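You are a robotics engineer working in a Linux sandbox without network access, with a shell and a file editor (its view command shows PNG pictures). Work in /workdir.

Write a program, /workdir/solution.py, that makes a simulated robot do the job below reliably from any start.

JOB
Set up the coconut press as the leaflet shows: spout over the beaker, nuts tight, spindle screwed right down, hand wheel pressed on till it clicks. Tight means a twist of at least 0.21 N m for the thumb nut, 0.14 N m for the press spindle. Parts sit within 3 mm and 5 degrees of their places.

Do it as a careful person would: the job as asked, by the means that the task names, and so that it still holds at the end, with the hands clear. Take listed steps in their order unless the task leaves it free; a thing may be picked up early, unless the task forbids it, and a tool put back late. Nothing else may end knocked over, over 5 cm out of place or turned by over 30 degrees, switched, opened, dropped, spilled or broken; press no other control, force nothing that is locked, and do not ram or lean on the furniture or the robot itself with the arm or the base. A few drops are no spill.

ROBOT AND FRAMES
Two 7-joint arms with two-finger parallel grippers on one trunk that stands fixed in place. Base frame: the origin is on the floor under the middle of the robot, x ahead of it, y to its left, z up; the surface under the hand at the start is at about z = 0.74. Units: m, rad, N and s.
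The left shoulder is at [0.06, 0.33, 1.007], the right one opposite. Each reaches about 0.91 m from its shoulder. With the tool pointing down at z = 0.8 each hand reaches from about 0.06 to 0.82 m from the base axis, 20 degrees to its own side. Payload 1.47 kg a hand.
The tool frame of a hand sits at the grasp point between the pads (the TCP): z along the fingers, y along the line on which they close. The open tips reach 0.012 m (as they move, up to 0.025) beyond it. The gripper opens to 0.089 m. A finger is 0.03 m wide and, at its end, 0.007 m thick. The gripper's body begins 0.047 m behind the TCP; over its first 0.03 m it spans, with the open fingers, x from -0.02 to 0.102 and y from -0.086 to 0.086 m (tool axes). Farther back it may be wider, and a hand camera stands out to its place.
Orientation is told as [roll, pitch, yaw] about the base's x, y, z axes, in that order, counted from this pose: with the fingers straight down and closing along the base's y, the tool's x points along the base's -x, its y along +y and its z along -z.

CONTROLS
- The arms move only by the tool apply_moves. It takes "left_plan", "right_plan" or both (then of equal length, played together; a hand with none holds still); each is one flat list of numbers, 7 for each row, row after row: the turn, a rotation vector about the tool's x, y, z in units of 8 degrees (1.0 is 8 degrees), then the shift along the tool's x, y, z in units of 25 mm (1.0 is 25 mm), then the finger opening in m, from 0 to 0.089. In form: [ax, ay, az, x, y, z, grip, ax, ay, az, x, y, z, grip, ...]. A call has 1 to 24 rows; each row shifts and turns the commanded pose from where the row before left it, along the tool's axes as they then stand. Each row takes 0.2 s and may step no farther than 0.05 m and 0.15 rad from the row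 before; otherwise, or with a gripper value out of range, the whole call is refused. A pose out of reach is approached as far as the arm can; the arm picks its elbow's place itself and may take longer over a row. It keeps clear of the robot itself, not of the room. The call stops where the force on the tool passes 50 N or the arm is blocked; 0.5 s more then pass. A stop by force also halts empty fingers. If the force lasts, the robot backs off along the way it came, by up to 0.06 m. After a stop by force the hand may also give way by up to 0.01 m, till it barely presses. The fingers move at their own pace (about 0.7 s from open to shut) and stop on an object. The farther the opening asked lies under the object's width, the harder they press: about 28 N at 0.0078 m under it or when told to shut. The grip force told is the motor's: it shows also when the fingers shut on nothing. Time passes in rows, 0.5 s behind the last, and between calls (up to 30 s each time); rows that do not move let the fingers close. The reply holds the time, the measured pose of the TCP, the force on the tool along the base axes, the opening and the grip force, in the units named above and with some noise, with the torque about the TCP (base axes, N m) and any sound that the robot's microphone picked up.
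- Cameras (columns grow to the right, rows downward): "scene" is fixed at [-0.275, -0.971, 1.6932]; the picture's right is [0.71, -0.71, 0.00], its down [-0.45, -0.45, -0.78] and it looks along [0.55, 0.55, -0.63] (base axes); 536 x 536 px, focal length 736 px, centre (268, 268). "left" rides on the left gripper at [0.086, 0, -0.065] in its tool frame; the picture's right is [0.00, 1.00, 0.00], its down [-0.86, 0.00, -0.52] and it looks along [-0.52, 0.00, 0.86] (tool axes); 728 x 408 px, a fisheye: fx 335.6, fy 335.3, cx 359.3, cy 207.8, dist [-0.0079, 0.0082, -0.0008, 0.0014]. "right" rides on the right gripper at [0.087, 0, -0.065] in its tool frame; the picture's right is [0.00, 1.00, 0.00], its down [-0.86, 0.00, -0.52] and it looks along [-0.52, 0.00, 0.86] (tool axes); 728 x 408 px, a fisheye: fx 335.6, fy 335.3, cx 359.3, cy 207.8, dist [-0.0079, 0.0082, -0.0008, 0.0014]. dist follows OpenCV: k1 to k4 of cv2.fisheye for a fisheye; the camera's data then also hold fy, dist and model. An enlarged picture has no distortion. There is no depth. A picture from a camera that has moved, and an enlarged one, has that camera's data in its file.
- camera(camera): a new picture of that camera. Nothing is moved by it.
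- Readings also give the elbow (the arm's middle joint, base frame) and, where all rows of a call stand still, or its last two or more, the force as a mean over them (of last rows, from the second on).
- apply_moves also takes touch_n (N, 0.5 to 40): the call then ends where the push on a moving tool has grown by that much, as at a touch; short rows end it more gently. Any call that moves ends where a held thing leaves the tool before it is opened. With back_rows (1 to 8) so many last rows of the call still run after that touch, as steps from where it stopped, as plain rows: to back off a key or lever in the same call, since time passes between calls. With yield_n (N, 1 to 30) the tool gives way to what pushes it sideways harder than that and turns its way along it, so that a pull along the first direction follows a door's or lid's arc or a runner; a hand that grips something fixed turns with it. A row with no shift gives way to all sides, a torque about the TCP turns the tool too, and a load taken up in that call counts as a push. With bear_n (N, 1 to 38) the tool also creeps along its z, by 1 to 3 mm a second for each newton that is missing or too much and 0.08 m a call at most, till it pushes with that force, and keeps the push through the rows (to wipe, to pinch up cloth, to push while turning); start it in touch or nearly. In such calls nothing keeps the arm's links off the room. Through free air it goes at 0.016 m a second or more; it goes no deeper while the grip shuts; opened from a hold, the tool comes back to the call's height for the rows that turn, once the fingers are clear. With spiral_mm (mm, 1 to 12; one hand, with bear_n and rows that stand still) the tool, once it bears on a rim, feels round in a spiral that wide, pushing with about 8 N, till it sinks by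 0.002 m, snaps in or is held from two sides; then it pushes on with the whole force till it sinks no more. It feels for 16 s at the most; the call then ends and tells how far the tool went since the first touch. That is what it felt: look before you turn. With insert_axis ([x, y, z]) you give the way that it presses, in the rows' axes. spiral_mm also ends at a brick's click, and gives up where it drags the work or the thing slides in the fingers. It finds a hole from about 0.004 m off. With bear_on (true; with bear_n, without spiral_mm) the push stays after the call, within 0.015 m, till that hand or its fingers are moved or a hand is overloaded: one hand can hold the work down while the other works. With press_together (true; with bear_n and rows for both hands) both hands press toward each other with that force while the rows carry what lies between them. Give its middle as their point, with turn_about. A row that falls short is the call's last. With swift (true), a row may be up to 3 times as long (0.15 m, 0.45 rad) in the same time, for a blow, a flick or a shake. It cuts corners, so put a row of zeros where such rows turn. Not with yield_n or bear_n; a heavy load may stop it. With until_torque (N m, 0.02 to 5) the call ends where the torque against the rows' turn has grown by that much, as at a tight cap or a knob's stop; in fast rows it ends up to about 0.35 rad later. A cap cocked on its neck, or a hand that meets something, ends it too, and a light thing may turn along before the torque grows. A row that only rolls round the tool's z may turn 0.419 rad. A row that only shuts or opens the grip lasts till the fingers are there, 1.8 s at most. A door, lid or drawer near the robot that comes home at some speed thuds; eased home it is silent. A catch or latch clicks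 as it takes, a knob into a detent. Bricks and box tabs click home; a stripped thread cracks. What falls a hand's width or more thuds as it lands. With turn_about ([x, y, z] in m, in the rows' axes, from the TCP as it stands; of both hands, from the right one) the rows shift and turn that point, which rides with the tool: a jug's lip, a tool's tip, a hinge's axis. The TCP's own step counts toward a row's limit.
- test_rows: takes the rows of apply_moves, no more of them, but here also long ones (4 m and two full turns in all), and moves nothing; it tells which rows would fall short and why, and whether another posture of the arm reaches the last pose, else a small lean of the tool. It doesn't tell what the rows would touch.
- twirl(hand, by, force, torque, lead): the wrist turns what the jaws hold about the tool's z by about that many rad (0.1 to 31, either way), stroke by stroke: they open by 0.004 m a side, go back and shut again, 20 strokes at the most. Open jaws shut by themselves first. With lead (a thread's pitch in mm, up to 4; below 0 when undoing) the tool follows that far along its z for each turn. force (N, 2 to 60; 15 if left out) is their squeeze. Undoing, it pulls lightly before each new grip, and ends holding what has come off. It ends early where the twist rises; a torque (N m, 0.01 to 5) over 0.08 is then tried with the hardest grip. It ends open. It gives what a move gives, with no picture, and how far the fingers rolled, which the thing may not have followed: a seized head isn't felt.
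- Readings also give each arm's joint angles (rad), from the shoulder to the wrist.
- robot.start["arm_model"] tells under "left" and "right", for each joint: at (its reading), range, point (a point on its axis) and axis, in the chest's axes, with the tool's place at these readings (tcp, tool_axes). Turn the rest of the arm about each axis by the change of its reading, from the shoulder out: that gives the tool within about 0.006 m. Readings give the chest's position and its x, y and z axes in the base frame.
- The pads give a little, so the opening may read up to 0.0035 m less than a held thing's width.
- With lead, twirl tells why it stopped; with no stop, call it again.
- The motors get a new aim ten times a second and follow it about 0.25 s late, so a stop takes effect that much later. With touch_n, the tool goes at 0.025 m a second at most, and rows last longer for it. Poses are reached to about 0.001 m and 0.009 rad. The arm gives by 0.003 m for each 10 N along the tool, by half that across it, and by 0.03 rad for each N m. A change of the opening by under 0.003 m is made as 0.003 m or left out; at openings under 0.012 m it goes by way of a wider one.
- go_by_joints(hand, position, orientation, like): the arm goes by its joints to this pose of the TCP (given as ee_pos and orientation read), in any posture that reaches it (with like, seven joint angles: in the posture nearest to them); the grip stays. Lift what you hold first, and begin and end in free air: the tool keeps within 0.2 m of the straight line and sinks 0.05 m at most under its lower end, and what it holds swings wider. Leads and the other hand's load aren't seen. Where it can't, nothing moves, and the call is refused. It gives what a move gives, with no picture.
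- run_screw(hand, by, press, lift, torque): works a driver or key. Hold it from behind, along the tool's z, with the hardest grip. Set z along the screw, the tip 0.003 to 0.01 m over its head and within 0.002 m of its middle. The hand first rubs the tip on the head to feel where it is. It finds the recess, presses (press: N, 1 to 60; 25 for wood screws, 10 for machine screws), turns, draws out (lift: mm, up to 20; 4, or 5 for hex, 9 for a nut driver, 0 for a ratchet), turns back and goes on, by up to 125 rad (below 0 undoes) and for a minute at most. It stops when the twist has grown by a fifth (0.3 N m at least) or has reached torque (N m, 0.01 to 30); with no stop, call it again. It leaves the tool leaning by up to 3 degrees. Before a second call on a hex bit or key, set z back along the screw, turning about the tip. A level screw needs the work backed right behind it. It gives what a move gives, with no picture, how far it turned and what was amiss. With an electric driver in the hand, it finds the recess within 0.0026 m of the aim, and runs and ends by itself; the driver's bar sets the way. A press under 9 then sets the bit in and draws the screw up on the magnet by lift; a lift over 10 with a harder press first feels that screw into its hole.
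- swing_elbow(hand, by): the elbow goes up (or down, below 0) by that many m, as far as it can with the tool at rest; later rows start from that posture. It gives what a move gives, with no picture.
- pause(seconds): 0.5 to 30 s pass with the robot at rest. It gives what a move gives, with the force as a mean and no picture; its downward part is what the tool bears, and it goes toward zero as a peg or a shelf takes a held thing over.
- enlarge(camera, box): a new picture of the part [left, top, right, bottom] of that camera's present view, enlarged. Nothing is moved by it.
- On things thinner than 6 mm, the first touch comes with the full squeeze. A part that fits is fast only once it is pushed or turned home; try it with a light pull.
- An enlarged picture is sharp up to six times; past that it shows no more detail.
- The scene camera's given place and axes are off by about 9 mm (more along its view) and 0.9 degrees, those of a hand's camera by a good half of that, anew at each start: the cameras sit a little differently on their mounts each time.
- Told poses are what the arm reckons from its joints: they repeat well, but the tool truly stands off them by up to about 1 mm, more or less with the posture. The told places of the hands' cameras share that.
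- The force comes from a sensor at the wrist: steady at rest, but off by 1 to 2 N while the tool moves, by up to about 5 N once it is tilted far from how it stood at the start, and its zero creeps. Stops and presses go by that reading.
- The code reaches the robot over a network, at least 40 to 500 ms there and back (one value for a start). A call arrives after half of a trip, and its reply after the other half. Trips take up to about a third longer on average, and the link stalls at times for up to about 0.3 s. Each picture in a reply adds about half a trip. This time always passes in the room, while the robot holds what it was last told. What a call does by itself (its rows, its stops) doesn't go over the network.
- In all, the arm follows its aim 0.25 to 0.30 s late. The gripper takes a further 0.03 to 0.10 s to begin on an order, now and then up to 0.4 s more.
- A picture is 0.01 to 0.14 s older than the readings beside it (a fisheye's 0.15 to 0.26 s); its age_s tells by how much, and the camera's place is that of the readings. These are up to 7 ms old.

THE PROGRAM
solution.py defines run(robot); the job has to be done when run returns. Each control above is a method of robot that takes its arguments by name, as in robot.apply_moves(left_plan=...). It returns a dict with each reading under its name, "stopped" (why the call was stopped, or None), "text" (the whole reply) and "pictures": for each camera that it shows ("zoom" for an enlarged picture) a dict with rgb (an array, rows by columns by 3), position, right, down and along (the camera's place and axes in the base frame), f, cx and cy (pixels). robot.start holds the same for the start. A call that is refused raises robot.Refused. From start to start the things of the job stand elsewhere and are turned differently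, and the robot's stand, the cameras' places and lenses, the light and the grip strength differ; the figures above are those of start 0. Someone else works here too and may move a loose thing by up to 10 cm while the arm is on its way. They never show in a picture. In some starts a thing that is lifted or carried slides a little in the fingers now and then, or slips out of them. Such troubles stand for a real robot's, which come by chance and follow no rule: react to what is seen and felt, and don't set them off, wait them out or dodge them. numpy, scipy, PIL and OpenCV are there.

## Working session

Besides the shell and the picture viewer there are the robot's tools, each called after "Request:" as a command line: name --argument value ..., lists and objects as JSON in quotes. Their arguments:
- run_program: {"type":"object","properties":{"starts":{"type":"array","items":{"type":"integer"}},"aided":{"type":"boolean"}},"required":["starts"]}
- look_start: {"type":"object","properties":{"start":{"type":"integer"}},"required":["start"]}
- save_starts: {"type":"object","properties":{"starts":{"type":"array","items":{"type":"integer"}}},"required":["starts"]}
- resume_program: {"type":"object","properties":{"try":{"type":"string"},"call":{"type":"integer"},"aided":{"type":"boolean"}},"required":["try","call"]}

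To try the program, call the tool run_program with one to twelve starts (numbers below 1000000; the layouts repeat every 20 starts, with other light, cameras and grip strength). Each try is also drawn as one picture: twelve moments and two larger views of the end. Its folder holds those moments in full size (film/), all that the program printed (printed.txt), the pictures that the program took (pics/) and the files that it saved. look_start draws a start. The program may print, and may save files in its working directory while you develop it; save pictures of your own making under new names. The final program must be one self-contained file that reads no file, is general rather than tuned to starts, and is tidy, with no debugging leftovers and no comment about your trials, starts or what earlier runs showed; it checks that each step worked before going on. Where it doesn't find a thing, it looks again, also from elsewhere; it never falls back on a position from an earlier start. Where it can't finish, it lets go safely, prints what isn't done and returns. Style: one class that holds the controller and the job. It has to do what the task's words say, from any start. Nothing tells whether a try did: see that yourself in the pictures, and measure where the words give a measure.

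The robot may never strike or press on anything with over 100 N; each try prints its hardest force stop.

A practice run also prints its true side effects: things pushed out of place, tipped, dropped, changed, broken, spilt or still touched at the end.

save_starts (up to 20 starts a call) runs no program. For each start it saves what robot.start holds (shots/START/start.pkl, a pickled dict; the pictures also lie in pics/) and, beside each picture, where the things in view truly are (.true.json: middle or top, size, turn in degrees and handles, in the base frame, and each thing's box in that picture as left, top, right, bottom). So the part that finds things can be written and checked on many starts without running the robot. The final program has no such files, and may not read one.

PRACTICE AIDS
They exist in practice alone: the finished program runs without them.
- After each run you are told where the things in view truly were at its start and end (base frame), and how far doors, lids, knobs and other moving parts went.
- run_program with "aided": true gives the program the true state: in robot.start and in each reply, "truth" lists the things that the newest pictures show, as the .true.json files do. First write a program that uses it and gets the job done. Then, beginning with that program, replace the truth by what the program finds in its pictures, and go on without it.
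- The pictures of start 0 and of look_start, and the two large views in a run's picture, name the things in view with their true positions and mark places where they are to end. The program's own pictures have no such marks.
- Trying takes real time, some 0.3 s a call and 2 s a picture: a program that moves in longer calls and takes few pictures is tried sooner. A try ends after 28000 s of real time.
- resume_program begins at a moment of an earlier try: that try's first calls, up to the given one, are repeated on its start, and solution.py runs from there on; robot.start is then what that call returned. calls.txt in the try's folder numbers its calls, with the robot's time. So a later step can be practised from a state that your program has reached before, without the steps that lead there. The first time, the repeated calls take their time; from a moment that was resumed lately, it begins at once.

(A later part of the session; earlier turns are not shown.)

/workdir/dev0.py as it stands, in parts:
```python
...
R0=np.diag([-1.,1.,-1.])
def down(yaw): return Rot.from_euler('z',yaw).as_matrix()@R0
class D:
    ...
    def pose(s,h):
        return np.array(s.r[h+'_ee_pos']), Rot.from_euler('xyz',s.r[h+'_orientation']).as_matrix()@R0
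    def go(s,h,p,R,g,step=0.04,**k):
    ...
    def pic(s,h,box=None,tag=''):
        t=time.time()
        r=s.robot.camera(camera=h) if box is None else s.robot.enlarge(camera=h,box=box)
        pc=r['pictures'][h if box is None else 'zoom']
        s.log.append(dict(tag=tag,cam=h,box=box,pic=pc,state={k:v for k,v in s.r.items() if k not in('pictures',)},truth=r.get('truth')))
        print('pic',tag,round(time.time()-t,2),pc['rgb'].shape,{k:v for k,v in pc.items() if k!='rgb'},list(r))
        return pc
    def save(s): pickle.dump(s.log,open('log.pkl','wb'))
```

View /workdir/m.png

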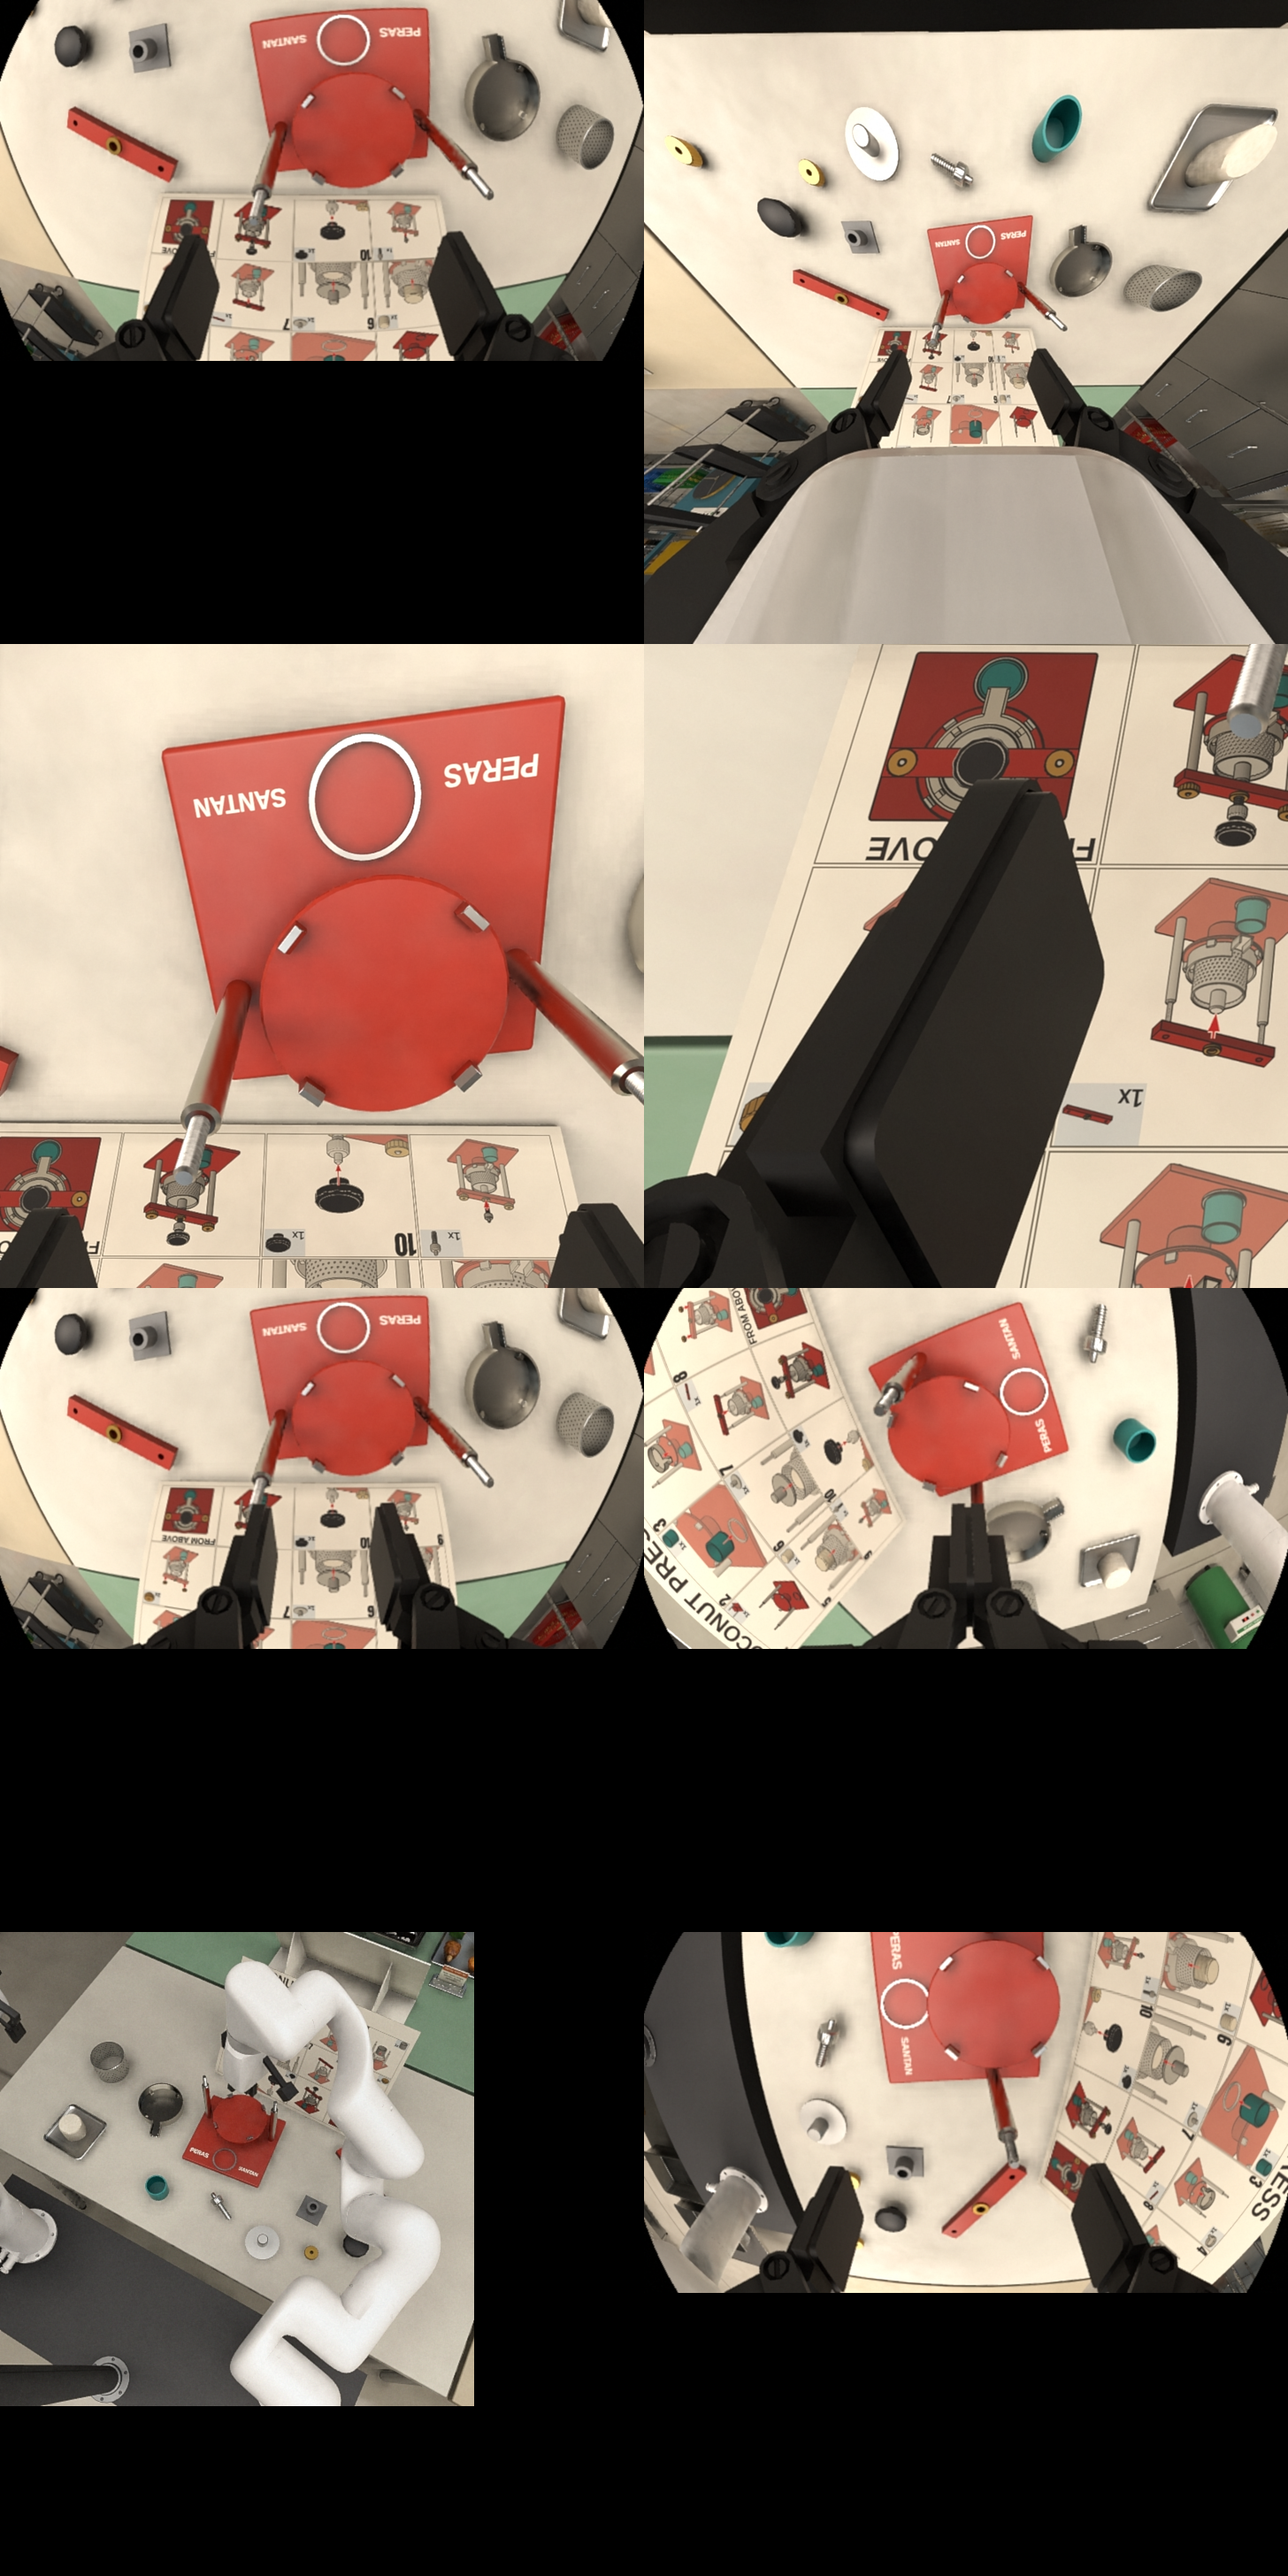

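```bash
cd /workdir; cat >> dev0.py <<'E'
def proj(pc,P):
    P=np.atleast_2d(P)-pc['position']
    x,y,z=P@pc['right'],P@pc['down'],P@pc['along']
    if pc.get('model')=='fisheye':
        r=np.hypot(x,y)+1e-12; th=np.arctan2(r,z); k=pc['dist']
        d=th*(1+k[0]*th**2+k[1]*th**4+k[2]*th**6+k[3]*th**8)/r
        return np.c_[pc['cx']+pc['f']*x*d,pc['cy']+pc['fy']*y*d]
    return np.c_[pc['cx']+pc['f']*x/z,pc['cy']+pc['f']*y/z]
def zoom(d,h,P,rad,tag):
    p,R=d.pose(h); s=d.robot.start; pc=dict(s['pictures'][h])
    p0=np.array(s[h+'_ee_pos']); Ra=Rot.from_euler('xyz',s[h+'_orientation']).as_matrix()@R0
    M=R@Ra.T
    pc['position']=p+M@(pc['position']-p0)
    for k in('right','down','along'): pc[k]=M@pc[k]
    u,v=proj(pc,P)[0]; r=pc['f']*rad/np.linalg.norm(P-pc['position'])
    return d.pic(h,[int(max(0,u-r)),int(max(0,v-r)),int(min(728,u+r)),int(min(408,v+r))],tag)
def turn(d,h,p,y0,y1,g):
    n=int(np.ceil(abs(y1-y0)/2.5)) or 1
    for i in range(n): d.go(h,p,down(y0+(y1-y0)*(i+1)/n),g)
E
sed -i "s/print('pic',tag.*/print('pic',tag,round(time.time()-t,2),pc['f'])/" dev0.py
cat dev0.py > solution.py; cat >> solution.py <<'E'
def run(robot):
    d=D(robot); T={t['name']:np.array(t['centre']) for t in robot.start['truth']}
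    for h,sg in(('left',1),('right',-1)):
        d.go(h,[0.4,0.33*sg,1.08],d.pose(h)[1],0.089)
        t=time.time()
        d.r=robot.go_by_joints(hand=h,position=[0.4,0.4*sg,1.08],orientation=[0,0,3.14],like=[0,0,0,1.5,0,1.5,0])
        print(d.r['time_s'],d.r[h+'_joint angles'],d.r['stopped'],time.time()-t)
    for h,names in(('right',['coconut press base','press spindle','spindle holder','hand wheel','thumb nut','cross bar','pressing plate']),('left',['coconut press base','milk beaker','spout pan','press basket','grated coconut cake'])):
        y=np.pi
        for n in names:
            c=T[n]; base='base' in n
            rad={'coconut press base':0.15,'cross bar':0.11,'spout pan':0.085,'press basket':0.06}.get(n,0.05)
            for yy,off,z in ([(np.pi,0.0,1.03),(np.pi-1.5,0,1.03),(np.pi+1.5,0,1.03),(np.pi,0.08,1.0),(np.pi+0.8,-0.04,1.0),(np.pi-1.5,0.14,0.98),(np.pi+1.5,0.14,0.98)] if base else [(np.pi,-0.04,0.97),(np.pi+(1.5 if h=='left' else -1.5),0.0,0.97),(np.pi+(1.5 if h=='left' else -1.5),0.13,0.86),(np.pi+(1.5 if h=='left' else -1.5),0.13,0.98)]):
                p=np.array([c[0],c[1],z])+down(yy)[:,0]*off
                turn(d,h,p,y,yy,0.089); y=yy
                d.r=robot.pause(seconds=0.5)
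                zoom(d,h,c,rad,n)
                if base: d.pic(h,tag='fish')
        d.go(h,[0.35,0.45*(1 if h=='left' else -1),1.05],down(np.pi),0.089)
        for g in (0.089,0.07,0.05,0.03,0.015,0.0):
            d.r=robot.apply_moves(**{h+'_plan':[0]*6+[g]})
            d.r=robot.pause(seconds=0.5)
            d.pic(h,[160,8,560,408],'fingers')
    d.save()
E
```

```text
(no output)
```

Request:
run_program --starts '[1]' --aided true

```text
start 1: the program ran to its end; ended at 278 s after 222 calls; force stops 0; side effects: none; picture: runs/005_start1/film.png
truly, at the start (base frame, m): coconut press base middle [0.497, 0.034, 0.838], turned -84.0 degrees; milk beaker middle [0.295, 0.129, 0.76], turned 32.0 degrees; spout pan middle [0.477, 0.237, 0.753], turned -70.0 degrees; press basket middle [0.525, 0.417, 0.771], turned -145.0 degrees; grated coconut cake middle [0.326, 0.392, 0.768], turned -93.0 degrees; pressing plate middle [0.302, -0.145, 0.759], turned 150.0 degrees; cross bar middle [0.548, -0.291, 0.75], turned 60.0 degrees; thumb nut middle [0.332, -0.252, 0.748], turned -173.0 degrees; thumb nut middle [0.307, -0.437, 0.748], turned 38.0 degrees; press spindle middle [0.33, -0.021, 0.752], turned -116.0 degrees; hand wheel middle [0.394, -0.33, 0.756], turned -144.0 degrees; spindle holder middle [0.425, -0.21, 0.755], turned -90.0 degrees; leaflet middle [0.736, -0.035, 0.873], turned -91.0 degrees
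truly, at the end (base frame, m): coconut press base middle [0.497, 0.034, 0.838], turned -84.0 degrees; milk beaker middle [0.295, 0.129, 0.76], turned 32.0 degrees; spout pan middle [0.477, 0.237, 0.753], turned -70.0 degrees; press basket middle [0.525, 0.417, 0.771], turned -145.0 degrees; grated coconut cake middle [0.326, 0.392, 0.768], turned -93.0 degrees; pressing plate middle [0.302, -0.145, 0.759], turned 150.0 degrees; cross bar middle [0.548, -0.291, 0.75], turned 60.0 degrees; thumb nut middle [0.332, -0.252, 0.748], turned -173.0 degrees; thumb nut middle [0.307, -0.437, 0.748], turned 38.0 degrees; press spindle middle [0.33, -0.021, 0.752], turned -116.0 degrees; hand wheel middle [0.394, -0.33, 0.756], turned -144.0 degrees; coconut dish middle [0.326, 0.392, 0.745], turned -93.0 degrees; spindle holder middle [0.425, -0.21, 0.755], turned -90.0 degrees
442, 1.265, 1.792]
pic milk beaker 1.45 1935.3
go left 5 err [-1.1 -0.1  0. ] [ 0.005  -0.     -0.0006] None [] 1.98 209.5 [-0.173, -0.698, 0.51, 2.904, 0.407, 0.916, 1.473]
pic milk beaker 1.19 1649.2
go left 3 err [ 0.   0.1 -0.7] [-0.004   0.002  -0.0006] None [] 1.84 212.3 [-0.202, -0.864, 0.379, 2.646, 0.293, 1.33, 1.48]
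pic milk beaker 1.37 2530.3
go left 11 err [ 1.2 -0.1  0.6] [-0.004  -0.004   0.0036] None [] 4.65 216.7 [0.017, -0.272, 0.206, 2.306, 0.065, 1.107, 0.183]
pic spout pan 1.41 1025.5
go left 11 err [0.4 0.1 0.2] [-0.002  -0.002  -0.0046] None [] 4.53 221.1 [-0.14, -0.148, 0.342, 2.185, 0.058, 1.096, 1.676]
pic spout pan 1.32 1097.3
go left 5 err [-0.3  0.3  0.4] [-0.     -0.004  -0.0016] None [] 2.89 224.4 [-0.269, 0.017, 0.182, 2.353, 0.0, 0.771, 1.414]
pic spout pan 1.58 999.6
go left 3 err [ 0.7 -0.8 -0.4] [ 0.004   0.002  -0.0006] None [] 1.83 227.2 [-0.264, -0.145, 0.171, 2.159, 0.024, 1.127, 1.398]
pic spout pan 1.36 1460.1
go left 11 err [0.2 0.8 0.4] [0.005  0.002  0.0066] None [] 5.36 231.6 [-0.215, -0.12, 0.012, 2.164, -0.003, 1.094, -0.208]
pic press basket 1.29 1338.9
go left 11 err [-0.2  0.2 -0.6] [ 0.      0.002  -0.0076] None [] 4.39 236.1 [-0.236, 0.012, 0.051, 2.021, -0.002, 1.108, 1.323]
pic press basket 1.37 1540.2
go left 5 err [ 0.5  0.1 -0.4] [ 0.005  -0.002   0.0044] None [] 2.56 239.5 [-0.429, 0.3, 0.002, 1.983, -0.002, 0.864, 1.07]
pic press basket 1.26 1379.7
go left 4 err [-0.5  0.7  0.3] [-0.007  -0.005  -0.0046] None [] 2.57 242.7 [-0.424, 0.161, -0.01, 1.806, 0.01, 1.169, 1.066]
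pic press basket 1.35 2039.4
go left 11 err [-1.3  0.6 -1.3] [0.007  0.     0.0036] None [] 3.81 247.1 [-0.188, -0.888, -0.061, 2.73, -0.056, 1.299, -0.216]
pic grated coconut cake 1.29 1623.0
go left 11 err [-0.1 -0.4 -0.2] [ 0.002  -0.001   0.0004] None [] 3.7 251.5 [-0.578, -0.74, 0.29, 2.63, 0.206, 1.239, 1.07]
pic grated coconut cake 1.27 1890.3
go left 5 err [-0.3  0.2  1. ] [-0.004  -0.002  -0.0026] None [] 3.15 254.7 [-0.747, -0.29, 0.14, 2.67, 0.063, 0.759, 0.843]
pic grated coconut cake 1.22 1589.7
go left 3 err [ 0.  -0.3  0.4] [-0.002   0.002  -0.0026] None [] 1.63 257.6 [-0.737, -0.475, 0.113, 2.45, 0.056, 1.162, 0.843]
pic grated coconut cake 1.34 2495.4
go left 11 err [-0.2 -0.1 -0.4] [0.002  0.004  0.0036] None [] 4.35 262.0 [-0.372, -0.571, -0.016, 2.323, -0.009, 1.386, -0.386]
pic fingers 1.31 456.7
pic fingers 1.19 456.7
pic fingers 1.44 456.7
pic fingers 1.36 456.7
pic fingers 1.31 456.7
pic fingers 1.35 456.7
```

```bash
cd /workdir; head -12 runs/005*/printed.txt; cat > t.py <<'E'
import pickle,numpy as np,cv2
L=pickle.load(open('runs/005_start1/log.pkl','rb'))
def sheet(idx,n,name,s=500):
    ims=[cv2.resize(L[i]['pic']['rgb'],(s,s),interpolation=cv2.INTER_AREA) for i in idx]
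    for i,m in zip(idx,ims): cv2.putText(m,str(i),(5,20),0,0.7,(0,0,255),2)
    while len(ims)%n: ims.append(ims[0]*0)
    cv2.imwrite(name,np.vstack([np.hstack(ims[i:i+n]) for i in range(0,len(ims),n)])[:,:,::-1])
print([(i,l['tag']) for i,l in enumerate(L) if i==0 or L[i-1]['tag']!=l['tag'] and l['tag']!='fish'])
sheet(range(14,30),4,'m.png',420)
sheet([30,32,34,36,58,60,62,63,64,65,66,68,70,72,10,12],4,'m2.png',420)
E
python3 t.py
```

```text
go left 6 err [-0.2  0.   0.4] [0.004 0.    0.002] None [] 2.3 1.9 [0.852, -0.614, -0.613, 2.147, -0.335, 1.52, -2.794]
5.7 [-0.122, -0.445, -0.063, 2.143, -0.028, 1.442, -0.175] None 4.565378665924072
go right 6 err [-0.2 -0.5 -0.5] [ 0.    -0.004  0.   ] None [] 3.27 7.7 [-1.868, 0.855, 2.337, 2.122, -0.581, 1.672, -2.534]
11.8 [-0.141, -0.445, -0.047, 2.142, -0.023, 1.443, -0.18] None 5.461033582687378
go right 12 err [-0.5  0.7  0.3] [-0.002  -0.      0.0016] None [] 3.98 15.0 [0.298, 0.356, 0.501, 1.445, -0.173, 1.388, 0.806]
pic coconut press base 1.76 496.8
pic fish 1.41 335.6
go right 11 err [ 0.7 -0.7  0.7] [ 0.     -0.002   0.0026] None [] 3.84 19.7 [0.457, 0.328, 0.291, 1.45, -0.094, 1.374, 2.255]
pic coconut press base 1.28 498.5
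pic fish 1.37 335.6
go right 11 err [0.1 0.1 0. ] [-0.     -0.004  -0.0036] None [] 3.3 24.4 [0.326, 0.351, 0.463, 1.445, -0.155, 1.386, 0.789]
go right 11 err [-0.1 -0.1 -0.5] [-0.002   0.005   0.0024] None [] 2.95 27.3 [0.145, 0.386, 0.698, 1.456, -0.246, 1.386, -0.646]
[(0, 'coconut press base'), (2, 'coconut press base'), (4, 'coconut press base'), (6, 'coconut press base'), (8, 'coconut press base'), (10, 'coconut press base'), (12, 'coconut press base'), (14, 'press spindle'), (18, 'spindle holder'), (22, 'hand wheel'), (26, 'thumb nut'), (30, 'cross bar'), (34, 'pressing plate'), (38, 'fingers'), (44, 'coconut press base'), (46, 'coconut press base'), (48, 'coconut press base'), (50, 'coconut press base'), (52, 'coconut press base'), (54, 'coconut press base'), (56, 'coconut press base'), (58, 'milk beaker'), (62, 'spout pan'), (66, 'press basket'), (70, 'grated coconut cake'), (74, 'fingers')]
```

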